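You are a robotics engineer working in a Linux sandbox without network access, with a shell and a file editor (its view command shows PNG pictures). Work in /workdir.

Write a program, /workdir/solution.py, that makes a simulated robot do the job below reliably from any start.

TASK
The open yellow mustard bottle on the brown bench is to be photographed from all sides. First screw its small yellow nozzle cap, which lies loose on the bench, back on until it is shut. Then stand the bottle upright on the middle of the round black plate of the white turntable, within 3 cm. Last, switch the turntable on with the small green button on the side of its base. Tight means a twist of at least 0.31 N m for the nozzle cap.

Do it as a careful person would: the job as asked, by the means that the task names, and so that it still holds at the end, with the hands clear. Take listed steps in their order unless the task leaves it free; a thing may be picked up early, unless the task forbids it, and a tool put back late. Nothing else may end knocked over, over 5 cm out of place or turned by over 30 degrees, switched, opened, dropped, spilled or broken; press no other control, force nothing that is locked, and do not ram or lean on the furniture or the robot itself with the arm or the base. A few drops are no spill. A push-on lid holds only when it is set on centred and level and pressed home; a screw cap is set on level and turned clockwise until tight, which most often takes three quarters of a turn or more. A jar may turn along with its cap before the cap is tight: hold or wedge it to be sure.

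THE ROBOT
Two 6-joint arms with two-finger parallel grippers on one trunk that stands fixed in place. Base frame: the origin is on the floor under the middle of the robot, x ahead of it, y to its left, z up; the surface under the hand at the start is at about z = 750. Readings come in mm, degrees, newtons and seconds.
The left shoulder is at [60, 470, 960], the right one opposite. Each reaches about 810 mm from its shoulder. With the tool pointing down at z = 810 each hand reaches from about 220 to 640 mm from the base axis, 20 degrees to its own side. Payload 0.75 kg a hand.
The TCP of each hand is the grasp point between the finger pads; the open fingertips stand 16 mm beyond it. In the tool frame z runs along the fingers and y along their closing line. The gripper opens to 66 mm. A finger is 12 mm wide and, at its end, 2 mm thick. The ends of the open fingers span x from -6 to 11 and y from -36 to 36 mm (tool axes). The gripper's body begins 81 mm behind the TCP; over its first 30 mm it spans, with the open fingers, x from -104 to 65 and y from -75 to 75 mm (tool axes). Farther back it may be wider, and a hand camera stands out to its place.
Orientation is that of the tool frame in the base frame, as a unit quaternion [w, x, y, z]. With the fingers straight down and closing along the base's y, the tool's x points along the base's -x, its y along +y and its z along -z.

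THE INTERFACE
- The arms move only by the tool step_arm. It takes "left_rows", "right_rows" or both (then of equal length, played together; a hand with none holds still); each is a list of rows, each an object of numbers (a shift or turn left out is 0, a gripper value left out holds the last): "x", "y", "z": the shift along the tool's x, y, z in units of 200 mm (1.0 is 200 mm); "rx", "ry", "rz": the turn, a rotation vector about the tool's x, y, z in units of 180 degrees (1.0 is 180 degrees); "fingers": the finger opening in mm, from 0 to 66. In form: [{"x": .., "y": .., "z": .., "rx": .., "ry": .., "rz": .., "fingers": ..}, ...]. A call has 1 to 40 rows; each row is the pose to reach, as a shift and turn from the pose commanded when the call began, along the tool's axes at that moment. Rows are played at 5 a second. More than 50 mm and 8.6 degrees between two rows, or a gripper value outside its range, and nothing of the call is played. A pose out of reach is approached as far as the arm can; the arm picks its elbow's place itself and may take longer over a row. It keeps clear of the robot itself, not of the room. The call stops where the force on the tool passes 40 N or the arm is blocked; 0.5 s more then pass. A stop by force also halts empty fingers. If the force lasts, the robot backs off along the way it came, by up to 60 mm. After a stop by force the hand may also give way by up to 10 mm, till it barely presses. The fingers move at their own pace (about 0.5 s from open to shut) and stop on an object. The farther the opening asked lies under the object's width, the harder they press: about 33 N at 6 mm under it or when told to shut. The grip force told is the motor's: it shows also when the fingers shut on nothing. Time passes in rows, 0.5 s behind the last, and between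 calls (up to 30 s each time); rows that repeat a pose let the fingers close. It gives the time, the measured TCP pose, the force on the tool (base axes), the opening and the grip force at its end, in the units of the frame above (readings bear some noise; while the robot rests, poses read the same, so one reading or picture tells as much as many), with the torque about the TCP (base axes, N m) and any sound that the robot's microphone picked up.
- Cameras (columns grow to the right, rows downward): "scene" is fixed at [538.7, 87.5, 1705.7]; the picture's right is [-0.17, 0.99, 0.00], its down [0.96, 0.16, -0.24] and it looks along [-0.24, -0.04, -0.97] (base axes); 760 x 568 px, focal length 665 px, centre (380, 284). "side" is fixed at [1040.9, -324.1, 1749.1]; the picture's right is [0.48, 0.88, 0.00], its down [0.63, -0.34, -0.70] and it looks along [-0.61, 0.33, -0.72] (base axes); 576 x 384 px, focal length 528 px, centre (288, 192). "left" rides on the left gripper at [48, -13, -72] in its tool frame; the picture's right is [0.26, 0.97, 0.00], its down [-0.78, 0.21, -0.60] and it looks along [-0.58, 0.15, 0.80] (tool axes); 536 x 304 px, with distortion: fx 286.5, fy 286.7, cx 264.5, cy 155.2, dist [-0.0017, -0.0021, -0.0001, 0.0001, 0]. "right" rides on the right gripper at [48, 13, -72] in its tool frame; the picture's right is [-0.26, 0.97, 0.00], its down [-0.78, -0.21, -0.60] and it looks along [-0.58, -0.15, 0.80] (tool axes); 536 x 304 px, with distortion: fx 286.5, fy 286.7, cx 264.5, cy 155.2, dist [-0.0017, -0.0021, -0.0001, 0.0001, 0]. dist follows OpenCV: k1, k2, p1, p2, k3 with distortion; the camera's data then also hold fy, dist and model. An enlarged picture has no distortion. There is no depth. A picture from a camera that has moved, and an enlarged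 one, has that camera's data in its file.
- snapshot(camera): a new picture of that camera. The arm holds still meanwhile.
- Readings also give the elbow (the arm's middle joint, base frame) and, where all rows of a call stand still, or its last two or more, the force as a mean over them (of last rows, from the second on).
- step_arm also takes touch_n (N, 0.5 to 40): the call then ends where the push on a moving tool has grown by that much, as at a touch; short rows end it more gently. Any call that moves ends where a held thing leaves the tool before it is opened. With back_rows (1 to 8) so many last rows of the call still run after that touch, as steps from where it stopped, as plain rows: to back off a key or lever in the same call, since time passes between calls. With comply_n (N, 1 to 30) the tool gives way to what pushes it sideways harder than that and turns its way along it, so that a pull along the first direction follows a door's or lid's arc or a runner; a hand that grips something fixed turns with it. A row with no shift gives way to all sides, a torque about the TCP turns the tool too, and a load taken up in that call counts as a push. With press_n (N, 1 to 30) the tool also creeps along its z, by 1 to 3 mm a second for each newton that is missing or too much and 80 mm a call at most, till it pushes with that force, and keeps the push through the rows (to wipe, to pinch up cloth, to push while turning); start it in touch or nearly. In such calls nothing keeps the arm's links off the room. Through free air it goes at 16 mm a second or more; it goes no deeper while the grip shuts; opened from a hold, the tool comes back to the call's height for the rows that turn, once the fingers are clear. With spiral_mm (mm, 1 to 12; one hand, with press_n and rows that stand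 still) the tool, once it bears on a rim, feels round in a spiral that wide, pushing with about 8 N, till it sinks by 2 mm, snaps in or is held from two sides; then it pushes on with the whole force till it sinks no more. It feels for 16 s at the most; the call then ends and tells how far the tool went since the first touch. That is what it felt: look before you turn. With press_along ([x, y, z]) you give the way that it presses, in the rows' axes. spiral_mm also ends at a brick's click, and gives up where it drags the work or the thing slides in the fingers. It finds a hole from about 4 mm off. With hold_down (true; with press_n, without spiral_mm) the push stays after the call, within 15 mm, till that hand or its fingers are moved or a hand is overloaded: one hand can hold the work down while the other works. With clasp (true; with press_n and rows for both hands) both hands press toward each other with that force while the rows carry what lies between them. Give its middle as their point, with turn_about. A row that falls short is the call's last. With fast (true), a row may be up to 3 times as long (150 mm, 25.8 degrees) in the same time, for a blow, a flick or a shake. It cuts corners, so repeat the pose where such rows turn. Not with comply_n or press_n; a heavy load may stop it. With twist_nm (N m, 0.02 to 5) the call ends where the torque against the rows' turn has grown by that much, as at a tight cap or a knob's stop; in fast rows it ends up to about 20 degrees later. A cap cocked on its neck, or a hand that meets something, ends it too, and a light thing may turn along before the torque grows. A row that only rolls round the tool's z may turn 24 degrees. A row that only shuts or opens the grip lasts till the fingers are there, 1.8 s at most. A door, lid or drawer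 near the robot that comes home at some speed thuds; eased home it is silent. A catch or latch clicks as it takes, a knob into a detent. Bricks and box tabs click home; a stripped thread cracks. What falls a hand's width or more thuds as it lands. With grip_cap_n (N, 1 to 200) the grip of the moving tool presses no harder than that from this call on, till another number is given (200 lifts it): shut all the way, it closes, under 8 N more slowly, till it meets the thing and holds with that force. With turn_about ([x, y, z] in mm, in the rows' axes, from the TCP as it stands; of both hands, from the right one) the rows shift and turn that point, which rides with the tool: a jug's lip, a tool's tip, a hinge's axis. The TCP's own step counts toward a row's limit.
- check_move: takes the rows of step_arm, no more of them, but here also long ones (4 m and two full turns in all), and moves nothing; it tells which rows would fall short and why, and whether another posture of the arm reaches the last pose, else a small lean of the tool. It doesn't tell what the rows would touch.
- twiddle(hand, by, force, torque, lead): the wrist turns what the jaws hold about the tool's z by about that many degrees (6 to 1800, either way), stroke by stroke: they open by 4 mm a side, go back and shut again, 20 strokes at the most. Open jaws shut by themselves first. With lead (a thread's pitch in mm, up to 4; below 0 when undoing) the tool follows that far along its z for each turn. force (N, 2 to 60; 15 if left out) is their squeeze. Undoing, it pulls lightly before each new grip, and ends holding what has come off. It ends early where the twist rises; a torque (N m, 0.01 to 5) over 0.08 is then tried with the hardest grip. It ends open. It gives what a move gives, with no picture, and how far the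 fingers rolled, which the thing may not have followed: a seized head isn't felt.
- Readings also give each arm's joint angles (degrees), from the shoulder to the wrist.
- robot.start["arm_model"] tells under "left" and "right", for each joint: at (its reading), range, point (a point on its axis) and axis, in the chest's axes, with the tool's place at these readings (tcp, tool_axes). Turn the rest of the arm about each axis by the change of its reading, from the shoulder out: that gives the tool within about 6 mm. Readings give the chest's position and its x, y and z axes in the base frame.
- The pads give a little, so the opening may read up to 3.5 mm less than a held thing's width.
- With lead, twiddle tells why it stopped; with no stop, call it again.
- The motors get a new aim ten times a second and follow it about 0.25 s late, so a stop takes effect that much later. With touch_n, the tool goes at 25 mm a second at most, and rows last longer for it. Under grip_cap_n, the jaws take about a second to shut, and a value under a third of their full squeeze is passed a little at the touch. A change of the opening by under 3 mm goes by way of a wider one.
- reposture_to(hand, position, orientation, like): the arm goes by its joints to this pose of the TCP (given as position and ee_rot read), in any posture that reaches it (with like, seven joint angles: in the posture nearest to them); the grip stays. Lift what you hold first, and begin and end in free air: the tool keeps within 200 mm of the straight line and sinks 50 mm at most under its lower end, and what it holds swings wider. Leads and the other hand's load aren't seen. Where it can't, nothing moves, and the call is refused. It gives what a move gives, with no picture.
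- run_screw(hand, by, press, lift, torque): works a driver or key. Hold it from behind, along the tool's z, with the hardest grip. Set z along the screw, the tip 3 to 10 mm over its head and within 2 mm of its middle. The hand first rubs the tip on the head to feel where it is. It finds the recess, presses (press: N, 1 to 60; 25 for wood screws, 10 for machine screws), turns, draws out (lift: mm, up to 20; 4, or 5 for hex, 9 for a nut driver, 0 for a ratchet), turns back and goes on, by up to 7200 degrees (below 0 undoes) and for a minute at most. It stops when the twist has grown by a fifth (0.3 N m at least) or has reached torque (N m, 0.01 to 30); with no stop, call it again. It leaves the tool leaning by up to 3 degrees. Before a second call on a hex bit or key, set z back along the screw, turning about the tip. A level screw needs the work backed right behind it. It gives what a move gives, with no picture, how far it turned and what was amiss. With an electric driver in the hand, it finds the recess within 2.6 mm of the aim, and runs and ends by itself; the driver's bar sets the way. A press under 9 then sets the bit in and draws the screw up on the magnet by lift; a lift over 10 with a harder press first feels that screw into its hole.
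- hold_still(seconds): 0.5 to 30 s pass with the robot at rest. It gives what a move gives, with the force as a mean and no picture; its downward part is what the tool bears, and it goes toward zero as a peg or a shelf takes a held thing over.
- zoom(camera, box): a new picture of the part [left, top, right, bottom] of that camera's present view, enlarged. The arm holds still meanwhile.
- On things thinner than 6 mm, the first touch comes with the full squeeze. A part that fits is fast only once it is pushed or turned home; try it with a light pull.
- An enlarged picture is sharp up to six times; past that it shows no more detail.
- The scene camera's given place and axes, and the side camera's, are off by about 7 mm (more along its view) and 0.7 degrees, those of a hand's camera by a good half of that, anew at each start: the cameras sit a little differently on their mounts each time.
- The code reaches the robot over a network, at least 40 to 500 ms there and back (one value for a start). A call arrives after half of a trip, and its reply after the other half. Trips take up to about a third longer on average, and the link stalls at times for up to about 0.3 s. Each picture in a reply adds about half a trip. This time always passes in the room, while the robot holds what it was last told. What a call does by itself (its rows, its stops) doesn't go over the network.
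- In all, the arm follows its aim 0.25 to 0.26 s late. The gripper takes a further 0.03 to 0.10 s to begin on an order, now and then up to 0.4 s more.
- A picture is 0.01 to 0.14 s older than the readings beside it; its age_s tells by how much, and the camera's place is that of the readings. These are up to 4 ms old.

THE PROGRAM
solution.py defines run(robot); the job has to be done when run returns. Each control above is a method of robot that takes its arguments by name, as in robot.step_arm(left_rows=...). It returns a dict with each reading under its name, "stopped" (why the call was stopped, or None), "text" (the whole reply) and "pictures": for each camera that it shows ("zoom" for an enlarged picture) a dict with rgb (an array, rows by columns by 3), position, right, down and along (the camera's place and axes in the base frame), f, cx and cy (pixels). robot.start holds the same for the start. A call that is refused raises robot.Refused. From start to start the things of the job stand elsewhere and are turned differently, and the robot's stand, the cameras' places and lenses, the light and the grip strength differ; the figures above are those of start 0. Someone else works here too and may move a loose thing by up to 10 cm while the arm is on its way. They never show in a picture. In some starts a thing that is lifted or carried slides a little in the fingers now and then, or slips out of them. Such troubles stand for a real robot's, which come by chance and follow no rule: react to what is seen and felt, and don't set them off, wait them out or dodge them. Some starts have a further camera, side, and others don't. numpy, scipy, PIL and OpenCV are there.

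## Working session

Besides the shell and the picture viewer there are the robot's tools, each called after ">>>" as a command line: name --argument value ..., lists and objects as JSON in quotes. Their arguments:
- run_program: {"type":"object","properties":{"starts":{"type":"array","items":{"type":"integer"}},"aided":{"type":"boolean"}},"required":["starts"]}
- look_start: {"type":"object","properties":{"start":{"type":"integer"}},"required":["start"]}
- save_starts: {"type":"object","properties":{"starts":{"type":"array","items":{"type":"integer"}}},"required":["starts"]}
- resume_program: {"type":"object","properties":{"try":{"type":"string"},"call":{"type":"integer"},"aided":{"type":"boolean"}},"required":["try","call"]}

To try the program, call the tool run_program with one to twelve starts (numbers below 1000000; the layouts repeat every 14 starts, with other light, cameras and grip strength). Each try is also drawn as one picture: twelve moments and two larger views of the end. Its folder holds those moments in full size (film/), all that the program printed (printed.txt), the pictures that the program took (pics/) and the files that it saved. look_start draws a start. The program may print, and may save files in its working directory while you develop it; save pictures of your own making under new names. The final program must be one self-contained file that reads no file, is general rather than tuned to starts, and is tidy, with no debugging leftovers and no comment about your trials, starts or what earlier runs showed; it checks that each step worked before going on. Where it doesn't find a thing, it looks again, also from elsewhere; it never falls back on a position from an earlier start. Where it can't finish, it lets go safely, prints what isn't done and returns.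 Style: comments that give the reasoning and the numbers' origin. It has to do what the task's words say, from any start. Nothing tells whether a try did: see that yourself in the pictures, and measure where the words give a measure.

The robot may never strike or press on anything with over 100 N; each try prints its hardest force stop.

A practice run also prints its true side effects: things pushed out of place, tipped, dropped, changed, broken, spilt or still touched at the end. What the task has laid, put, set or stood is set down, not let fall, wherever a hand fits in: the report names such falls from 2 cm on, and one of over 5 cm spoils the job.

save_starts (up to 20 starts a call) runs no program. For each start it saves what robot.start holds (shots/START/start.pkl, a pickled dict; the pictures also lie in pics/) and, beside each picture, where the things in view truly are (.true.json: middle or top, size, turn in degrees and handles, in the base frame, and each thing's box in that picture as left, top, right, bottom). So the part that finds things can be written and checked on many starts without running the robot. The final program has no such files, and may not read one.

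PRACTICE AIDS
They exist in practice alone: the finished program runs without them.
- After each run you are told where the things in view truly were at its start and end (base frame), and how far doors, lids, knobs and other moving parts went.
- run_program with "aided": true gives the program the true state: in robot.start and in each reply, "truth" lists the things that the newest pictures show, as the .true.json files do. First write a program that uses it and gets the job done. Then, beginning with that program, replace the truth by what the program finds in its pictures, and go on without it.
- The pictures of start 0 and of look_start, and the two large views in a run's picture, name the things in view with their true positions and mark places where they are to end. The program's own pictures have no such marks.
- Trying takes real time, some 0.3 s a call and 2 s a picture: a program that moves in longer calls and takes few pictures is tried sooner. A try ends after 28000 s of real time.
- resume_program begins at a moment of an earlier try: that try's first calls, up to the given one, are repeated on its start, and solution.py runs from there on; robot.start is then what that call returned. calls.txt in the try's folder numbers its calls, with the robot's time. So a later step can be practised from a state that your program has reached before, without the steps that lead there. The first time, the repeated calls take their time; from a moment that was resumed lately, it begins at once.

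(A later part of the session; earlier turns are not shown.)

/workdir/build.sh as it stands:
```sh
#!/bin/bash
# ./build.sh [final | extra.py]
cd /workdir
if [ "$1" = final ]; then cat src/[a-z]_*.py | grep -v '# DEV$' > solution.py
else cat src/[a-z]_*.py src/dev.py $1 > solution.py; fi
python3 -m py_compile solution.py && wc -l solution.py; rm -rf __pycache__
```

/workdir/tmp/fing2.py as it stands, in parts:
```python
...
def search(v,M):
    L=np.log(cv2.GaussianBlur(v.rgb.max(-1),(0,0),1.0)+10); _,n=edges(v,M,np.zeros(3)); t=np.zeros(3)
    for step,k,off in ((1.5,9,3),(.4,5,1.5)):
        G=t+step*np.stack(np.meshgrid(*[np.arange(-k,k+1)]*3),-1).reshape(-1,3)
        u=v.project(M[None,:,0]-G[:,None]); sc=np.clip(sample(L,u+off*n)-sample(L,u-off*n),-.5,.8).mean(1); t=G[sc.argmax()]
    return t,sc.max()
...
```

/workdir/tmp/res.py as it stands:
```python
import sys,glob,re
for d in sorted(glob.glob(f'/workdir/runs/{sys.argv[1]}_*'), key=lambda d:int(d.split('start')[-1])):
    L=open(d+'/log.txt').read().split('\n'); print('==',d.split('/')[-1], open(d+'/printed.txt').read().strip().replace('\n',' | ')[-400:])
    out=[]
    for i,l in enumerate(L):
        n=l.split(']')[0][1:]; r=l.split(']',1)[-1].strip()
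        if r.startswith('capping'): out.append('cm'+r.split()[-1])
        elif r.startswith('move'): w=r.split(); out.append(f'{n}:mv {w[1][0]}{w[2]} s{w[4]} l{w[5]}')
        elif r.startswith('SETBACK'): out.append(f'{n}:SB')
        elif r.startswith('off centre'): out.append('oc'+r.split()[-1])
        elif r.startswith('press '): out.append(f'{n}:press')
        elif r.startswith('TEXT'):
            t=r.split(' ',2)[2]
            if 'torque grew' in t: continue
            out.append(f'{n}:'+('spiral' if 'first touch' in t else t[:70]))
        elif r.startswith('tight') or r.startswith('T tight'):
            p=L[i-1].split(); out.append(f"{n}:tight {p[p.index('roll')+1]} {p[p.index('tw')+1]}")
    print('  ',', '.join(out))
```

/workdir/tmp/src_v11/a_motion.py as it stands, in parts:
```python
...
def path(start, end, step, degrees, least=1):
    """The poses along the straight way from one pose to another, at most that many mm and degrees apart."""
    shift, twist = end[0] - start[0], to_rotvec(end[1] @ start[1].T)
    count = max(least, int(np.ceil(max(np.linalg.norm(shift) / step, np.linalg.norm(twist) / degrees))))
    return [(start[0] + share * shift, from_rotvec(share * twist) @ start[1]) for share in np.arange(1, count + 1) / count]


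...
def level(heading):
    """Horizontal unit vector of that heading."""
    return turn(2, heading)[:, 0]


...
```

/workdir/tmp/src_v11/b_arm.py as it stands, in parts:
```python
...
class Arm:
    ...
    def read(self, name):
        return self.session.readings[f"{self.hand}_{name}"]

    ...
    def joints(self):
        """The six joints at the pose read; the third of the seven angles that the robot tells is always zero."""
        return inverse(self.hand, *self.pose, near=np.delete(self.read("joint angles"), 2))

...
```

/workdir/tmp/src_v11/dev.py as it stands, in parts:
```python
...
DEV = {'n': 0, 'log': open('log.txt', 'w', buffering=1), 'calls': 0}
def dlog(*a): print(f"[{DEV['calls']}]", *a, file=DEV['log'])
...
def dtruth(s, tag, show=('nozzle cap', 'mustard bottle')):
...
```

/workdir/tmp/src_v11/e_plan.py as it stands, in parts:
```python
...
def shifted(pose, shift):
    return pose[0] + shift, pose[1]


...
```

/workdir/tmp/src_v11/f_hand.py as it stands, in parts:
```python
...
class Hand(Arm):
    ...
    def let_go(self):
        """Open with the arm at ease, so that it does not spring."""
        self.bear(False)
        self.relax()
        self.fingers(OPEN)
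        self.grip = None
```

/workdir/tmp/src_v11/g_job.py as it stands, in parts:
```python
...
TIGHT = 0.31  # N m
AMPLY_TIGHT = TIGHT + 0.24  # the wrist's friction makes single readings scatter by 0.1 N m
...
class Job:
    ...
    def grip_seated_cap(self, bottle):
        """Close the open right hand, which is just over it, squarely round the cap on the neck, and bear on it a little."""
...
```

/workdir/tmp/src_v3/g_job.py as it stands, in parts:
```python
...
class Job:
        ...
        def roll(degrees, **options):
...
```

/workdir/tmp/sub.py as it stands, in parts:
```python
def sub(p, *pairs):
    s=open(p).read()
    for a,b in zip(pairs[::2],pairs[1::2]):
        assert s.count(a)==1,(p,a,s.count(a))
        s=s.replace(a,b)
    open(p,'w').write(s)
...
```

```bash
cd /workdir && ./build.sh final && cmp solution.py tmp/final_v11.py && python3 tmp/res.py 057 && sed -n 1,60p runs/057_start240/log.txt | cut -c1-200; diff <(head -45 runs/057_start240/calls.txt) <(head -45 runs/056_start240/calls.txt) | head -30
```

```text
1815 solution.py
== 057_start240 Setback: the bottle slides in the fingers.
   cm-71.0, 5:mv r55 s0 l90, cm11.0, 63:mv l55 s0 l30, 94:SB, cm16.0, 209:tight 352.2 0.65, oc233, 220:mv l40 s0 l90, oc12, 274:press, 289:heard: click, oc13
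[1]    mv r [ 263.5 -521.3 1077. ] err [ 3.5 -1.3 -3. ] [ 0.1  0.7 -0.1] q [-14 -28 113   0  95   1] 65.9 
[3]    mv l [ 263.6  520.7 1076.4] err [ 3.6  0.7 -3.6] [-0.1  1.1 -0.3] q [-14 -27 113   0  95   1] 66.1 
[5] survey (array([ 503., -113.,  750.]), 1) (array([ 392., -100.,  750.]), 0) (array([461., 151., 797.]), 0)  12
[5] capping margin -71.0
[5] better 29.0
[5] move right 55 1 0 90 [290.   0. 750.] 86
[6]    mv r [ 373.7 -117.3 1052.4] err [-1.4 -3.5 -7.6] [-1.1  1.  -0.1] q [ 60  10  85 -32  70  67] 65.9 
[7]    mv r [ 373.6 -114.   885.3] err [-1.5 -0.2 -0.4] [-0.   0.2 -0. ] q [ 61  20 104 -44  46  89] 65.9 
[8]     fit bottle [0.68, 0.75] [ 510.8 -150.   736.1] up [ 1.6 -0.1] hd -6
[9]    mv r [ 420.1 -135.8  849. ] err [-0.  -0.1  1. ] [ 0.2 -0.5  0.3] q [ 54  27 101 -45  42  91] 65.9 
[10]     fit bottle [0.74, 0.8] [ 512.8 -144.9  739.9] up [ 2.6 -0.6] hd -5
[11]    mv r [ 450.9 -136.7  840.9] err [ 0.2 -0.1 -1. ] [-0.2  0.1 -0.2] q [ 50  31  96 -41  42  84] 65.9 
[12]     fit bottle [0.87, 0.88] [ 510.2 -140.1  740.4] up [ 3.6 -1. ] hd -6
[12]      steer [ 2.   1.4 -0.9] [-0.2  0.8  0.6]
[13]    mv r [ 484.5 -135.8  842.2] err [ 0.7 -1.  -0.6] [-0.2  0.3  0.2] q [ 47  34  88 -37  43  77] 65.9 
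[14]     fit bottle [0.81] [ 508.7 -135.1  741.2] up [ 3.8 -1.2] hd -6
[15]    mv r [ 517.6 -132.1  842.7] err [ 0.   1.5 -1. ] [-0.1  0.1 -0.2] q [ 44  38  80 -33  45  71] 65.9 
[15]    before closing
[16]    closed 53.4
[17]    mv r [ 517.1 -131.6  874.5] err [-0.7  0.8  2.2] [ 0.1  0.2 -0.2] q [ 44  36  78 -31  49  68] 53.4 
[18]     fit bottle [0.65] [ 509.7 -132.3  776.4] up [ 3.1 -0.2] hd -7
[18]    in-hand [2.1 1.8 3. ] 53.4 100
[19]    mv r [ 517.  -133.5  900.4] err [-0.8 -1.1 -1.9] [ 0.1 -0.  -0.1] q [ 44  33  77 -29  52  66] 53.4 
[20]     fit bottle [0.61] [ 510.3 -134.2  801.8] up [ 2.7 -0.3] hd -6
[20]    in-hand [2.3 1.7 2.5] 53.4 100
[21]    mv r [ 517.2 -134.   932.5] err [-0.6 -1.6  0.2] [ 0.1 -0.1 -0.1] q [ 44  31  75 -28  56  63] 53.4 
[22]     fit bottle [0.92] [ 510.2 -135.2  835. ] up [ 3. -0.] hd -6
[22]    in-hand [1.8 1.2 3.7] 53.4 100
[22]    lifted
[23]    mv r [ 485.1 -117.3  933.6] err [-0.2 -0.6  1.1] [-0.1  0.2  0.3] q [ 46  26  83 -25  49  53] 53.4 
[24]     fit bottle [0.85] [ 478.9 -118.7  834. ] up [2.3 0.2] hd 6
[24]    in-hand [2.2 3.1 1.6] 53.4 99
[25]    mv r [453.7 -99.5 932.2] err [ 0.3 -0.1 -0.2] [-0.1 -0.4 -0.3] q [ 49  23  89 -22  43  44] 53.4 
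[26]     fit bottle [0.8] [ 446.5 -100.7  832.5] up [ 2.8 -0.1] hd 17
[26]    in-hand [-0.8  4.9  1.5] 53.4 100
[27]    mv r [422.3 -81.8 934.4] err [0.8 0.4 2. ] [ 0.  -0.1  0.2] q [ 51  20  93 -15  38  30] 53.4 
[28]     fit bottle [0.71] [415.5 -84.6 834.1] up [2.9 0.6] hd 30
[28]    in-hand [-1.5  4.5  0.8] 53.4 99
[29]    mv r [389.8 -65.9 931.5] err [ 0.2 -1.  -0.9] [ 0.1 -0.  -0.2] q [53 18 97 -8 35 16] 53.4 
[30]     fit bottle [0.84] [382.7 -70.5 831.9] up [3.3 1.3] hd 42
[30]    in-hand [-3.1  3.7  1.6] 53.4 100
[31]    mv r [357.8 -46.1 933.7] err [0.1 1.5 1.3] [ 0.  -0.1  0. ] q [55 17 98  1 34 -1] 53.4 
[32]     fit bottle [0.8] [351.8 -52.4 833.7] up [2.9 2.5] hd 54
[32]    in-hand [-4.1  2.8  1.1] 53.4 98
[33]    mv r [325.7 -30.7 933.3] err [-0.1 -0.4  1. ] [-0.1 -0.1  0.5] q [ 56  16  99  11  35 -18] 53.4 
[34]     fit bottle [0.85] [321.8 -38.8 833. ] up [2.5 3.4] hd 67
[34]    in-hand [-4.2  1.4  0.8] 53.4 99
[35]    mv r [293.2 -13.1 939.5] err [-0.7 -0.   7.2] [ 0.6 -0.  -0. ] q [ 59  16  98  18  38 -32] 53.3 
[36]     fit bottle [0.85] [292.3 -19.1 838.4] up [0.5 0.6] hd 79
[36]    in-hand [-2.9  2.2  0.1] 53.3 100
[36]    carried
[37]      down [293.4 -11.3 940.9] -8.1 [0.1, -1.6, -0.2] [ 0.1 -0.9 -0.5  0.1 -0.6 -0.1] 
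[38]      down [293.9 -10.  938.6] -4.4 [0.6, 1.2, 3.1] [ 0.1 -0.7 -0.2  0.2 -0.6 -0.2] 
[39]      down [294.1  -9.7 932.8] -4.2 [2.4, 1.7, 2.6] [ 0.1 -0.7 -0.2  0.  -0.5 -0.1] 
[40]      down [293.8  -9.7 926.9] -4.1 [2.0, 2.4, 3.0] [ 0.1 -0.7 -0.2  0.  -0.5 -0.1] 
[41]      down [294.4  -9.2 921.2] -3.8 [2.1, 1.8, 3.1] [ 0.1 -0.8  0.1  0.1 -0.6 -0.2] 
[42]      down [294.1  -9.5 914.9] -4.1 [2.3, 2.4, 3.1] [ 0.1 -0.8 -0.1  0.1 -0.5 -0.2] 
[43]      down [293.9  -9.5 909. ] -4.0 [2.4, 2.6, 3.2] [-0.  -0.8 -0.1  0.6 -0.4 -0.5] 
[44]      down [293.2  -9.6 901.9] -5.1 [0.4, 1.1, 2.9] [-0.1 -0.8 -0.1  0.5 -0.4 -0.5] 
[45]      down [293.3  -9.9 897.5] -3.5 [2.1, 3.3, 2.4] [-0.1 -0.6 -0.2  0.7 -0.5 -0.6] 
6,45c6,45
< 6 9.9 s reposture_to
< 7 11.8 s step_arm
< 8 11.9 s snapshot
< 9 13.5 s step_arm
< 10 13.6 s snapshot
< 11 14.9 s step_arm
< 12 15.0 s snapshot
< 13 16.6 s step_arm
< 14 16.6 s snapshot
< 15 18.2 s step_arm
< 16 20.2 s step_arm
< 17 21.5 s step_arm
< 18 21.6 s snapshot
< 19 23.2 s step_arm
< 20 23.2 s snapshot
< 21 24.8 s step_arm
< 22 24.8 s snapshot
< 23 26.6 s step_arm
< 24 26.6 s snapshot
< 25 28.4 s step_arm
< 26 28.4 s snapshot
< 27 30.2 s step_arm
< 28 30.2 s snapshot
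< 29 32.0 s step_arm
< 30 32.1 s snapshot
< 31 33.8 s step_arm
< 32 33.9 s snapshot
< 33 35.5 s step_arm
< 34 35.5 s snapshot
```

```bash
cd /workdir && cat > solution.py <<'E'
def run(robot):
    s = robot.start
    for k in ("time", "right_position", "right_ee_rot", "right_joint angles", "right_opening", "left_opening", "stopped"):
        print(k, s.get(k))
    print([l for l in s["text"].split("\n") if l.strip() and not l.startswith(("left", "right", "chest", "time"))])
E
```

```text
(no output)
```

>>> resume_program --try "056_start240" --call 169

```text
start 240: the program ran to its end; ended at 287 s after 0 calls; force stops 0; side effects: mustard bottle is still touched; picture: runs/058_start240/film.png
truly, at the start (base frame, mm): mustard bottle middle [510.0, -114.0, 830.0], turned 180.0 degrees; photo turntable top [470.0, 150.0, 797.0], turned 0.0 degrees; turntable button middle [373.0, 92.0, 769.0], slid to -0.0 (shut 0.0, open 2.0); turntable plate middle [470.0, 150.0, 793.0], turned to -0.0 degrees (shut 0.0, open 90.0); photo turntable middle [470.0, 150.0, 768.0], turned -90.0 degrees; nozzle cap middle [400.0, -100.0, 767.0], turned 180.0 degrees; battery pack middle [576.0, 150.0, 769.0], turned -90.0 degrees
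truly, at the end (base frame, mm): mustard bottle middle [295.0, -8.0, 830.0], turned -103.0 degrees; photo turntable top [470.0, 150.0, 797.0], turned 0.0 degrees; turntable button middle [373.0, 92.0, 769.0], slid to -0.0 (shut 0.0, open 2.0); nozzle cap middle [295.0, -8.0, 919.0], turned 143.0 degrees; turntable plate middle [470.0, 150.0, 793.0], turned to -0.0 degrees (shut 0.0, open 90.0); photo turntable middle [470.0, 150.0, 768.0], turned -90.0 degrees; battery pack middle [576.0, 150.0, 769.0], turned -90.0 degrees; soup can middle [620.0, -200.0, 801.0], turned 180.0 degrees
truly, parts that move: turntable button slides from 0 (shut) to 2 (open) mm: -0 at the start, -0 to -0 on the way, -0 at the end; turntable plate turns from 0 (shut) to 90 (open) degrees: -0 at the start, -0 to -0 on the way, -0 at the end
time 286.6
right_position [299.6, -18.7, 921.2]
right_ee_rot [-0.035, 0.414, 0.91, -0.014]
right_joint angles [60.6, 35.2, 0.0, 64.4, 3.9, 82.3, 108.8]
right_opening 65.8
left_opening 50.3
stopped None
[]
```

>>> resume_program --try "056_start240" --call 170

```text
start 240: the program ran to its end; ended at 290 s after 0 calls; force stops 0; side effects: mustard bottle is still touched; picture: runs/059_start240/film.png
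truly, at the start (base frame, mm): mustard bottle middle [510.0, -114.0, 830.0], turned 180.0 degrees; photo turntable top [470.0, 150.0, 797.0], turned 0.0 degrees; turntable button middle [373.0, 92.0, 769.0], slid to -0.0 (shut 0.0, open 2.0); turntable plate middle [470.0, 150.0, 793.0], turned to -0.0 degrees (shut 0.0, open 90.0); photo turntable middle [470.0, 150.0, 768.0], turned -90.0 degrees; nozzle cap middle [400.0, -100.0, 767.0], turned 180.0 degrees; battery pack middle [576.0, 150.0, 769.0], turned -90.0 degrees
truly, at the end (base frame, mm): mustard bottle middle [295.0, -8.0, 830.0], turned -103.0 degrees; photo turntable top [470.0, 150.0, 797.0], turned 0.0 degrees; nozzle cap middle [295.0, -8.0, 919.0], turned 143.0 degrees; turntable plate middle [470.0, 150.0, 793.0], turned to -0.0 degrees (shut 0.0, open 90.0); photo turntable middle [470.0, 150.0, 768.0], turned -90.0 degrees; battery pack middle [576.0, 150.0, 769.0], turned -90.0 degrees; soup can middle [620.0, -200.0, 801.0], turned 180.0 degrees
truly, parts that move: turntable button slides from 0 (shut) to 2 (open) mm: -0 at the start, -0 to -0 on the way, -0 at the end; turntable plate turns from 0 (shut) to 90 (open) degrees: -0 at the start, -0 to -0 on the way, -0 at the end
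time 290.0
right_position [298.9, -13.1, 957.6]
right_ee_rot [-0.021, 0.839, 0.542, -0.029]
right_joint angles [61.0, 35.3, 0.0, 57.3, 3.6, 89.2, 175.1]
right_opening 65.8
left_opening 50.2
stopped None
[]
```

>>> resume_program --try "056_start240" --call 176

```text
start 240: the program ran to its end; ended at 299 s after 0 calls; force stops 0; side effects: none; picture: runs/060_start240/film.png
truly, at the start (base frame, mm): mustard bottle middle [510.0, -114.0, 830.0], turned 180.0 degrees; photo turntable top [470.0, 150.0, 797.0], turned 0.0 degrees; turntable button middle [373.0, 92.0, 769.0], slid to -0.0 (shut 0.0, open 2.0); turntable plate middle [470.0, 150.0, 793.0], turned to -0.0 degrees (shut 0.0, open 90.0); photo turntable middle [470.0, 150.0, 768.0], turned -90.0 degrees; nozzle cap middle [400.0, -100.0, 767.0], turned 180.0 degrees; battery pack middle [576.0, 150.0, 769.0], turned -90.0 degrees
truly, at the end (base frame, mm): mustard bottle middle [296.0, -9.0, 830.0], turned -103.0 degrees; photo turntable top [470.0, 150.0, 797.0], turned 0.0 degrees; turntable button middle [373.0, 92.0, 769.0], slid to -0.0 (shut 0.0, open 2.0); nozzle cap middle [296.0, -9.0, 919.0], turned 143.0 degrees; turntable plate middle [470.0, 150.0, 793.0], turned to -0.0 degrees (shut 0.0, open 90.0); photo turntable middle [470.0, 150.0, 768.0], turned -90.0 degrees; battery pack middle [576.0, 150.0, 769.0], turned -90.0 degrees; soup can middle [620.0, -200.0, 801.0], turned 180.0 degrees
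truly, parts that move: turntable button slides from 0 (shut) to 2 (open) mm: -0 at the start, -0 to -0 on the way, -0 at the end; turntable plate turns from 0 (shut) to 90 (open) degrees: -0 at the start, -0 to -0 on the way, -0 at the end
time 298.8
right_position [302.6, -15.5, 960.7]
right_ee_rot [-0.025, 0.844, 0.535, -0.032]
right_joint angles [60.2, 35.3, 0.0, 56.7, 4.3, 89.9, 175.3]
right_opening 65.8
left_opening 66.1
stopped None
[]
```

```bash
cd /workdir && ./build.sh final && cmp solution.py tmp/final_v11.py
```

```text
1815 solution.py
```

```bash
cd /workdir && cat > tmp/peek.py <<'E'
def run(robot):
    s = robot.start
    for k in ("time", "right_position", "right_ee_rot", "right_joint angles", "right_opening", "left_opening", "stopped"):
        print(k, s.get(k))
    print([l for l in s["text"].split("\n") if l.strip() and not l.startswith(("left", "right", "chest", "time"))])
E
cp tmp/peek.py solution.py
```

```text
(no output)
```

>>> resume_program --try "056_start240" --call 178

```text
start 240: the program ran to its end; ended at 301 s after 0 calls; force stops 0; side effects: none; picture: runs/061_start240/film.png
truly, at the start (base frame, mm): mustard bottle middle [510.0, -114.0, 830.0], turned 180.0 degrees; photo turntable top [470.0, 150.0, 797.0], turned 0.0 degrees; turntable button middle [373.0, 92.0, 769.0], slid to -0.0 (shut 0.0, open 2.0); turntable plate middle [470.0, 150.0, 793.0], turned to -0.0 degrees (shut 0.0, open 90.0); photo turntable middle [470.0, 150.0, 768.0], turned -90.0 degrees; nozzle cap middle [400.0, -100.0, 767.0], turned 180.0 degrees; battery pack middle [576.0, 150.0, 769.0], turned -90.0 degrees
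truly, at the end (base frame, mm): mustard bottle middle [296.0, -9.0, 830.0], turned -103.0 degrees; photo turntable top [470.0, 150.0, 797.0], turned 0.0 degrees; turntable button middle [373.0, 92.0, 769.0], slid to -0.0 (shut 0.0, open 2.0); nozzle cap middle [296.0, -9.0, 919.0], turned 143.0 degrees; turntable plate middle [470.0, 150.0, 793.0], turned to -0.0 degrees (shut 0.0, open 90.0); photo turntable middle [470.0, 150.0, 768.0], turned -90.0 degrees; battery pack middle [576.0, 150.0, 769.0], turned -90.0 degrees; soup can middle [620.0, -200.0, 801.0], turned 180.0 degrees
truly, parts that move: turntable button slides from 0 (shut) to 2 (open) mm: -0 at the start, -0 to -0 on the way, -0 at the end; turntable plate turns from 0 (shut) to 90 (open) degrees: -0 at the start, -0 to -0 on the way, -0 at the end
time 300.7
right_position [320.7, -4.9, 1023.8]
right_ee_rot [-0.029, 0.843, 0.537, -0.028]
right_joint angles [59.1, 43.8, 0.0, 29.2, 4.6, 108.3, 175.4]
right_opening 65.8
left_opening 66.1
stopped None
[]
```

```bash
cd /workdir && ./build.sh final && cmp solution.py tmp/final_v11.py; ls src; grep -n "def screw" -A 28 src/*.py | cut -c1-170; cat tmp/sub.py; for r in 049 050 051 052 053 054 055; do python3 tmp/res.py $r | grep -o 'tight [0-9.]* [0-9.]*' | awk '{printf "%s ", $2}'; echo; done
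```

```text
1815 solution.py
a_motion.py
b_arm.py
c_vision.py
d_things.py
dev.py
e_plan.py
f_hand.py
g_job.py
src/g_job.py:372:    def screw(self, bottle):
src/g_job.py-373-        """Turn the gripped cap until it is tight, taking it anew by sight for each stroke."""
src/g_job.py-374-        hand, running, bound, firm = self.right, [0.1], False, False
src/g_job.py-375-        for _ in range(10):
src/g_job.py-376-            start = hand.joints[5]
src/g_job.py-377-            most = self.stroke(running)
src/g_job.py-378-            if most > TIGHT and self.screwed < 200 and not bound:
src/g_job.py-379-                # Shut takes three quarters of a turn or more, so it is cocked. Turned back and let go, it rights itself.
src/g_job.py-380-                bound, self.screwed = True, self.screwed - hand.joints[5] + start
src/g_job.py-381-                hand.roll(start - hand.joints[5], 4.0)
src/g_job.py-382-            elif most > AMPLY_TIGHT or (most > TIGHT + 0.07 and firm):  # a weak grip slips early, so it must prove it twice
src/g_job.py-383-                return
src/g_job.py-384-            else:
src/g_job.py-385-                firm = most > TIGHT + 0.07
src/g_job.py-386-            hand.let_go()
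src/g_job.py-387-            hand.roll(start - hand.joints[5], 8.0)
src/g_job.py-388-            bottle = self.grip_seated_cap(bottle)
src/g_job.py-389-        raise Setback("the cap does not get tight")
src/g_job.py-390-
src/g_job.py-391-    def make_room(self, layout, margin):
src/g_job.py-392-        """Move the bottle or the cap, if that raises this margin for capping; False if it does not."""
src/g_job.py-393-        way, better = layout.move_for(layout.workplaces())
src/g_job.py-394-        dlog("better", np.round(better))  # DEV
src/g_job.py-395-        helps = way is not None and better > max(margin + 8, SCANT)
src/g_job.py-396-        if layout.cap_shape is FALLEN_CAP or (layout.cap_shape is CAP and margin < 0 and not helps):
src/g_job.py-397-            cap_way = layout.cap_move()
src/g_job.py-398-            if cap_way is not None:
src/g_job.py-399-                self.move_cap(layout, cap_way)
src/g_job.py-400-                return True
def sub(p, *pairs):
    s=open(p).read()
    for a,b in zip(pairs[::2],pairs[1::2]):
        assert s.count(a)==1,(p,a,s.count(a))
        s=s.replace(a,b)
    open(p,'w').write(s)
def swap(p, first, after, new):
    s=open(p).read(); a=s.index(first); b=s.index(after,a+1) if after else len(s)
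    open(p,'w').write(s[:a]+new+s[b:])
349.7 354.4 361.2 354.0 356.2 360.7 362.1 346.9 355.7 374.3 354.3 350.3 
359.5 362.3 355.7 358.2 358.2 361.7 360.0 353.8 362.0 352.7 355.8 
360.1 360.1 349.6 355.2 343.6 347.8 360.1 357.0 358.2 356.6 351.0 353.1 
356.5 348.9 355.2 359.2 344.3 358.3 343.6 362.8 382.1 357.4 365.1 369.2 
353.2 356.1 385.7 342.9 354.0 352.4 349.5 351.5 351.3 353.2 358.7 372.0 
354.6 355.2 356.4 350.5 347.4 356.8 389.8 353.4 355.8 349.6 353.3 
358.0 350.1 362.4 349.1 354.2 370.4 354.0 356.2 368.2 351.0 355.9 359.2 
```

```bash
cd /workdir && sed -n 340,372p src/g_job.py && python3 - <<'E'
import sys; sys.path.insert(0,'tmp')
from sub import *
sub('src/g_job.py',
'''        hand, running, bound, firm = self.right, [0.1], False, False
        for _ in range(10):''','''        hand, running, bound, firm = self.right, [0.1], False, False
        for _ in range(10):''',
'''            elif most > AMPLY_TIGHT or (most > TIGHT + 0.07 and firm):  # a weak grip slips early, so it must prove it twice
                return
            else:
                firm = most > TIGHT + 0.07
            hand.let_go()
            hand.roll(start - hand.joints[5], 8.0)
            bottle = self.grip_seated_cap(bottle)
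''','''            elif most > AMPLY_TIGHT or (most > TIGHT + 0.07 and firm):  # a weak grip slips early, so it must prove it twice
                self.tight = True
            else:
                firm = most > TIGHT + 0.07
            # The wrist unwinds after the last stroke too: past half a turn, the straight way out would turn it into its end.
            hand.let_go()
            hand.roll(start - hand.joints[5], 8.0)
            if self.tight:
                return
            bottle = self.grip_seated_cap(bottle)
''')
E
grep -n "self.tight" -B1 -A1 src/g_job.py | cut -c1-170; ls tmp/e2*.py; cat tmp/e25.py
```

```text
        hand.steer(aim, (1.5, 1.5, 2), 2)
        hand.close(*CAP_WIDTHS, "cap")
        hand.touch_down(4, 3)
        dtruth(self.session, f"squared {hand.grip}")  # DEV
        return bottle

    def stroke(self, running):
        """Turn the gripped cap clockwise until it is tight or the wrist is near its end; returns the greatest twist.

        The readings hold the wrist's own friction too, so twists count from those in `running`, where the cap ran free.
        """
        hand, twists, creep = self.right, [0.0, 0.0], 0
        # The wrist ends at 175 degrees, and fingers that close further are rolling off the cap.
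        while hand.joints[5] < 165 and hand.read("opening") > hand.grip - 1.2 and len(twists) < 45:
            before = hand.joints[5]
            # Against a tight cap the wrist gains 0.18 N m a degree and stops 0.25 s late: at a degree a row that is 0.2 N m.
            stopped = hand.roll(1.0, 1.0) if creep else hand.roll(min(20, 168 - before), 1.0, twist_nm=0.15)
            self.screwed += hand.joints[5] - before
            twist = -np.dot(hand.read("wrist_torque"), hand.pose[1][:, 2])
            dlog("   roll", round(self.screwed, 1), hand.pose[0], "tw", round(twist, 2), "lag", round(hand.lag[5], 2), hand.read("opening"), stopped or "")  # DEV
            if stopped or twist > 0.25:
                creep = 7
            elif creep:
                creep -= 1
            else:
                running.append(twist)
            twists.append(twist - np.median(running))
            if np.mean(twists[-2:]) > AMPLY_TIGHT:
                break
        return np.convolve(twists, (0.5, 0.5)).max()

    def screw(self, bottle):
17-        self.cameras = [camera for camera in ("scene", "side") if camera in robot.start["pictures"]]
18:        self.seated = self.tight = self.centred = self.turning = False
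19-        self.screwed = 0.0  # degrees since the cap was seated
--
52-            raise Setback(f"no camera finds the {layout.missing()}")
53:        if layout.cap is not None and not self.tight:
54-            self.seated, layout.shape = False, BOTTLE
--
382-            elif most > AMPLY_TIGHT or (most > TIGHT + 0.07 and firm):  # a weak grip slips early, so it must prove it twice
383:                self.tight = True
384-            else:
--
388-            hand.roll(start - hand.joints[5], 8.0)
389:            if self.tight:
390-                return
--
422-        dtruth(self.session, "tight")  # DEV
423:        self.tight = True
424-
--
479-        layout = self.survey()
480:        if not self.tight:
481-            self.shut_bottle(layout)
tmp/e2.py
tmp/e20.py
tmp/e21.py
tmp/e22.py
tmp/e23.py
tmp/e24.py
tmp/e25.py

F = {'n': 0}
_adv = Job.advance
def case(h): return int(abs(h.session.robot.start['left_position'][0] * 10 + h.session.robot.start['right_position'][1] * 10)) % 4
def advance(self):
    F['n'] += 1
    if F['n'] <= 2 and (F['n'] == 1 or case(self)):
        L = self.survey(); posts = np.r_[L.posts(L.bottle), clutter_posts(L.unseen)]; shape = L.cap_shape
        place = best(list(product(range(300, 421, 20), range(-260, -99, 20))), lambda p, _: min(L.inside(p) + 70, clearance(np.array([[*p, BENCH_Z, 0]]), posts), 150 + p[0] / 40))[0]
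        def margin(o, beat):
            grip = cap_grip(L.cap, shape, o[0], o[1])
            if abs(wrap(heading_of(o[2]) - heading_of(grip))) > 150: return -np.inf
            return L.ease("right", cap_way_in(grip) + cap_way_across(grip, o[2]) + [o[2], aloft(o[2])], posts, beat=beat, like=grip)
        if F['n'] == 1: O = [(h, 55, cap_grip(standing(place, e), FALLEN_CAP, 0, 132)) for e in range(0, 360, 30) for h in range(0, 360, 30)] + [(h, 125, cap_grip(standing(place, e), FALLEN_CAP, 180, 48)) for e in range(0, 360, 30) for h in range(0, 360, 30)]
        else: O = [(h, 90, cap_grip(standing(place, e), shape, h, 90)) for e in fan((0, 10, 120, 200)[case(self)], 20, 20) for h in (0, 180)]
        w, m = best(O, margin); print('inject', F['n'], round(m), shape is FALLEN_CAP); dlog('INJECT')
        self.move_cap(L, w); return True
    if F['n'] >= 3:
        L = self.survey()
        if L.cap_shape is CAP: print('upright again after step', F['n']); return False
    return _adv(self)
Job.advance = advance
```

```bash
cd /workdir && python3 - <<'E'
import sys; sys.path.insert(0,'tmp')
from sub import *
sub('src/g_job.py','''        dtruth(self.session, "tight")  # DEV
        self.tight = True
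''','''        dtruth(self.session, "tight")  # DEV
''')
sub('src/g_job.py','''            if self.tight:
                return
''','''            if self.tight:
                dlog("   unwound", np.round(hand.joints))  # DEV
                return
''')
E
cat > tmp/e30.py <<'E'

# first stroke cut short, so that the last one is over half a turn
_stroke = Job.stroke
def stroke(self, running):
    if self.screwed < 1:
        before = self.right.joints[5]
        self.right.roll(120, 2.0); self.screwed += self.right.joints[5] - before
        return 0.0
    return _stroke(self, running)
Job.stroke = stroke
E
./build.sh tmp/e30.py; sed -n 372,394p src/g_job.py; sed -n 408,426p src/g_job.py
```

```text
1935 solution.py
    def screw(self, bottle):
        """Turn the gripped cap until it is tight, taking it anew by sight for each stroke."""
        hand, running, bound, firm = self.right, [0.1], False, False
        for _ in range(10):
            start = hand.joints[5]
            most = self.stroke(running)
            if most > TIGHT and self.screwed < 200 and not bound:
                # Shut takes three quarters of a turn or more, so it is cocked. Turned back and let go, it rights itself.
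                bound, self.screwed = True, self.screwed - hand.joints[5] + start
                hand.roll(start - hand.joints[5], 4.0)
            elif most > AMPLY_TIGHT or (most > TIGHT + 0.07 and firm):  # a weak grip slips early, so it must prove it twice
                self.tight = True
            else:
                firm = most > TIGHT + 0.07
            # The wrist unwinds after the last stroke too: past half a turn, the straight way out would turn it into its end.
            hand.let_go()
            hand.roll(start - hand.joints[5], 8.0)
            if self.tight:
                dlog("   unwound", np.round(hand.joints))  # DEV
                return
            bottle = self.grip_seated_cap(bottle)
        raise Setback("the cap does not get tight")


    def shut_bottle(self, layout):
        bottle, cap, margin = layout.capping()
        dlog("capping margin", np.round(margin))  # DEV
        fallen = layout.cap_shape is FALLEN_CAP
        if (margin < 12 or fallen) and self.make_room(layout, margin):
            return
        if margin < SCANT or fallen:
            raise Setback("there is no room for the hands to get at bottle and cap")
        seen = self.sight(layout.shape, broadside(bottle))
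        self.right.park()
        self.grasp_bottle(self.left, layout.shape, bottle, HOLD_PITCH)
        self.left.touch_down(10, 5)
        dtruth(self.session, "pressed")  # DEV
        self.screw(self.reach_seated_cap(seen) if self.seated else self.fetch_cap(cap, seen))
        dtruth(self.session, "tight")  # DEV

    # ------------------------------------------------------------ the button
```

>>> run_program --starts '[240,241]'

```text
start 240: the program ran to its end; ended at 468 s after 341 calls; force stops 0; side effects: none; picture: runs/062_start240/film.png
truly, at the start (base frame, mm): mustard bottle middle [510.0, -114.0, 830.0], turned 180.0 degrees; photo turntable top [470.0, 150.0, 797.0], turned 0.0 degrees; turntable button middle [373.0, 92.0, 769.0], slid to -0.0 (shut 0.0, open 2.0); turntable plate middle [470.0, 150.0, 793.0], turned to -0.0 degrees (shut 0.0, open 90.0); photo turntable middle [470.0, 150.0, 768.0], turned -90.0 degrees; nozzle cap middle [400.0, -100.0, 767.0], turned 180.0 degrees; battery pack middle [576.0, 150.0, 769.0], turned -90.0 degrees
truly, at the end (base frame, mm): mustard bottle middle [461.0, 137.0, 877.0], turned -146.0 degrees; photo turntable top [470.0, 150.0, 797.0], turned -77.0 degrees; turntable button middle [373.0, 92.0, 769.0], slid to -0.0 (shut 0.0, open 2.0); nozzle cap middle [461.0, 137.0, 966.0], turned 49.0 degrees
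truly, parts that move: turntable button slides from 0 (shut) to 2 (open) mm: -0 at the start, -0 to 1.1 on the way, -0 at the end; turntable plate turns from 0 (shut) to 90 (open) degrees: -0 at the start, -0.2 to 170.5 on the way, 170.5 at the end

start 241: the program ran to its end; ended at 397 s after 254 calls; force stops 0; side effects: none; picture: runs/062_start241/film.png
truly, at the start (base frame, mm): mustard bottle middle [420.0, 56.0, 830.0], turned 180.0 degrees; photo turntable top [420.0, 200.0, 797.0], turned 0.0 degrees; turntable button middle [323.0, 142.0, 769.0], slid to -0.0 (shut 0.0, open 2.0); turntable plate middle [420.0, 200.0, 793.0], turned to -0.0 degrees (shut 0.0, open 90.0); photo turntable middle [420.0, 200.0, 768.0], turned -90.0 degrees; nozzle cap middle [350.0, -188.0, 767.0], turned 180.0 degrees; battery pack middle [526.0, 200.0, 769.0], turned -90.0 degrees; soup can middle [570.0, -288.0, 801.0], turned 180.0 degrees
truly, at the end (base frame, mm): mustard bottle middle [423.0, 200.0, 877.0], turned 50.0 degrees; photo turntable top [420.0, 200.0, 797.0], turned -74.0 degrees; turntable button middle [323.0, 142.0, 769.0], slid to -0.0 (shut 0.0, open 2.0); nozzle cap middle [423.0, 200.0, 966.0], turned -2.0 degrees
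truly, parts that move: turntable button slides from 0 (shut) to 2 (open) mm: -0 at the start, -0 to 1 on the way, -0 at the end; turntable plate turns from 0 (shut) to 90 (open) degrees: -0 at the start, -1.1 to 170.2 on the way, 170.2 at the end
```

```bash
cd /workdir && for s in 240 241; do grep -n "unwound" -B4 -A6 runs/062_start$s/log.txt | cut -c1-170; echo; done; grep -h "mv " runs/05[2-5]_*/log.txt runs/062_*/log.txt | python3 -c "
import sys,re,numpy as np
Q=[]
for l in sys.stdin:
    m=re.search(r'err \[([^\]]*)\] \[([^\]]*)\] q \[([^\]]*)\]',l)
    if m: Q.append([float(x) for g in m.groups() for x in g.split()])
Q=np.array(Q); print(len(Q)); print('pos err pct',np.percentile(np.linalg.norm(Q[:,:3],axis=1),[50,99,99.9,100]).round(1),'rot',np.percentile(np.linalg.norm(Q[:,3:6],axis=1),[50,99,99.9,100]).round(1)); print(Q[:,6:].min(0),Q[:,6:].max(0))
"
```

```text
292-[252]    roll 387.9 [309.1 -22.1 921.3] tw 0.62 lag 2.16 35.9 
293-[253]    roll 388.8 [308.9 -22.1 921.3] tw 0.65 lag 2.35 35.9 
294-[254]    roll 389.9 [308.8 -22.1 921.3] tw 0.63 lag 2.23 35.9 
295-[255]    roll 391.1 [308.7 -22.1 921.3] tw 0.7 lag 2.05 35.9 
296:[258]    unwound [60. 36. 61.  3. 84. 66.]
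297-[258]    tight
298-[259]    mv r [310.2 -19.6 989.4] err [ 1.2  1.9 -1.9] [ 0.3 -0.6 -0.3] q [60 36 50  3 97 67] 66.0 
299-[260]    mv r [ 254.6  -89.  1069.2] err [-2.3 -1.5  9.2] [ 0.9 -0.2 -0.2] q [63 13 71  0 95 70] 66.0 
300-[263]    mv l [301.8 111.9 876.5] err [ 3.9 -1.8 10.1] [-1.7 -0.6  0.3] q [ 32  30 130 -67 -73  17] 66.0 
301-[265]    mv r [ 263.5 -519.7 1076.9] err [ 3.5  0.3 -3.1] [0.3 0.5 0.1] q [-14 -28 113   0  95   1] 66.0 
302-[266]    mv l [ 261.3  519.8 1070.7] err [ 1.3 -0.2 -9.3] [-0.1  1.6  0.1] q [-14 -28 114   0  95   1] 66.0 

177-[157]    roll 471.8 [386.4 -79.2 919.3] tw 0.56 lag 2.0 35.7 
178-[158]    roll 472.4 [386.4 -79.2 919.3] tw 0.62 lag 2.4 35.7 
179-[159]    roll 473.2 [386.3 -78.9 919.2] tw 0.67 lag 2.51 35.7 
180-[160]    roll 474.2 [386.2 -79.  919.2] tw 0.68 lag 2.54 35.7 
181:[163]    unwound [49. 35. 64.  3. 82. 22.]
182-[163]    tight
183-[164]    mv r [ 391.5  -72.5 1003.5] err [ 1.  -0.3 13.1] [ 1.2 -1.6 -0.1] q [49 35 49  3 96 21] 65.5 
184-[165]    mv r [ 329.8 -126.2 1063.5] err [ 0.2 -0.5  3.5] [ 0.4  0.1 -0.1] q [52 15 69  0 95 23] 65.5 
185-[168]    mv l [313.1  39.5 870.5] err [ 3.9 -1.5 10.5] [-1.5 -1.1  0.1] q [ 56  31 130 -10 -62   0] 66.0 
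186-[170]    mv r [ 262.9 -519.8 1076.9] err [ 2.9  0.2 -3.1] [0.2 0.9 0.2] q [-14 -28 113   0  95   1] 65.5 
187-[171]    mv l [ 261.   519.6 1072. ] err [ 1.  -0.4 -8. ] [-0.2  1.4 -0.1] q [-14 -28 114   0  95   1] 66.0 

3936
pos err pct [ 2.3 11.5 16.9 22.7] rot [0.4 1.8 2.1 2.5]
[ -15.  -29.   33. -107.  -83. -134.] [ 82.  65. 165. 104. 104. 120.]
```

```bash
cd /workdir && cat > tmp/scanmove.py <<'E'
import glob,re,numpy as np,collections
sb=collections.Counter(); n=0
for d in sorted(glob.glob('runs/0[3-5]*_start*')):
    r=int(d[5:8])
    if r<35 or r in (45,46,47,48): continue
    try: L=open(d+'/log.txt').read().split('\n')
    except Exception: continue
    n+=1
    S=[]
    for l in L:
        if '] survey' in l:
            a=re.findall(r'None|array\(\[([^\]]*)\]',l)
            S.append([np.array([float(x) for x in g.split(',')]) if g else None for g in a])
    for k,name in ((1,'cap'),(2,'plate')):
        P=[s[k] for s in S if len(s)>k and s[k] is not None]
        if len(P)>1:
            m=max(np.linalg.norm((p-P[0])[:2]) for p in P)
            if m>12: print(d,name,round(m))
    for l in open(d+'/printed.txt'):
        if l.startswith('Setback'): sb[l.strip()]+=1
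        if 'not where' in l: print(d,l.strip())
print(n); [print(v,k) for k,v in sb.most_common()]
E
python3 tmp/scanmove.py; grep -l "offset\|shove\|moved by" tmp/e*.py
```

```text
runs/040_start122 plate 24
runs/042_start124 plate 13
runs/043_start124 cap 32
runs/043_start124 plate 20
runs/043_start125 cap 28
runs/043_start125 plate 54
runs/043_start131 cap 18
runs/044_start142 cap 40
runs/050_start167 cap 18
runs/050_start167 Setback: the cap is not where it was seen before.
runs/050_start169 Setback: the cap is not where it was seen before.
runs/050_start169 Setback: the cap is not where it was seen before.
runs/055_start223 Setback: the bottle is not where it was seen before.
148
24 Setback: the bottle slides in the fingers.
23 Setback: the left camera does not find the bottle.
19 Setback: no camera finds the upright bottle.
17 Setback: the right camera does not find the cap.
17 Setback: no hand can bring the bottle to the plate.
17 Setback: the green button is on no side of the base that a hand reaches.
11 Setback: the right camera does not find the cap over the bottle.
7 Setback: no camera finds the upright cap.
6 Setback: the right fingers did not close on the cap.
5 Setback: the bottle is no longer where it was.
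5 Setback: the green button is lost from view.
3 Setback: the cap is not where it was seen before.
3 Setback: the cap slides in the fingers.
2 Setback: the cap is no longer where it was.
2 Setback: injected.
1 Setback: the fingers have slipped off the cap.
1 Setback: the button did not click.
1 Setback: the right hand's load has slipped.
1 Setback: the right arm was stopped: stopped (right hand): the held thing left the tool; the commanded pose is now the measured one.
1 Setback: the left hand's load has slipped.
1 Setback: the bottle is not where it was seen before.
```

```bash
cd /workdir && cat > tmp/e31.py <<'E'

# one survey is offset, as if the thing had been moved right after it
_survey = Job.survey
F = {'done': False}
def survey(self):
    L = _survey(self); s = self.session.robot.start
    rng = np.random.default_rng(int(abs(s['left_position'][0] * 10 + s['right_position'][1] * 1000)))
    case = rng.integers(5); shift = rng.uniform(60, 100) * level(rng.uniform(0, 360))
    if not F['done']:
        capping = not self.tight and L.capping()[2] >= 12
        due = (not self.tight, capping, capping, self.tight, self.tight)[case]
        if due:
            F['done'] = True; name = ('bottle', 'bottle', 'cap', 'bottle', 'plate')[case]
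            setattr(L, name, shifted(getattr(L, name), shift)); print('inject', case, name, shift.round()); dlog('INJECT', case, name, shift.round())
    return L
Job.survey = survey
E
./build.sh tmp/e31.py
```

```text
1941 solution.py
```

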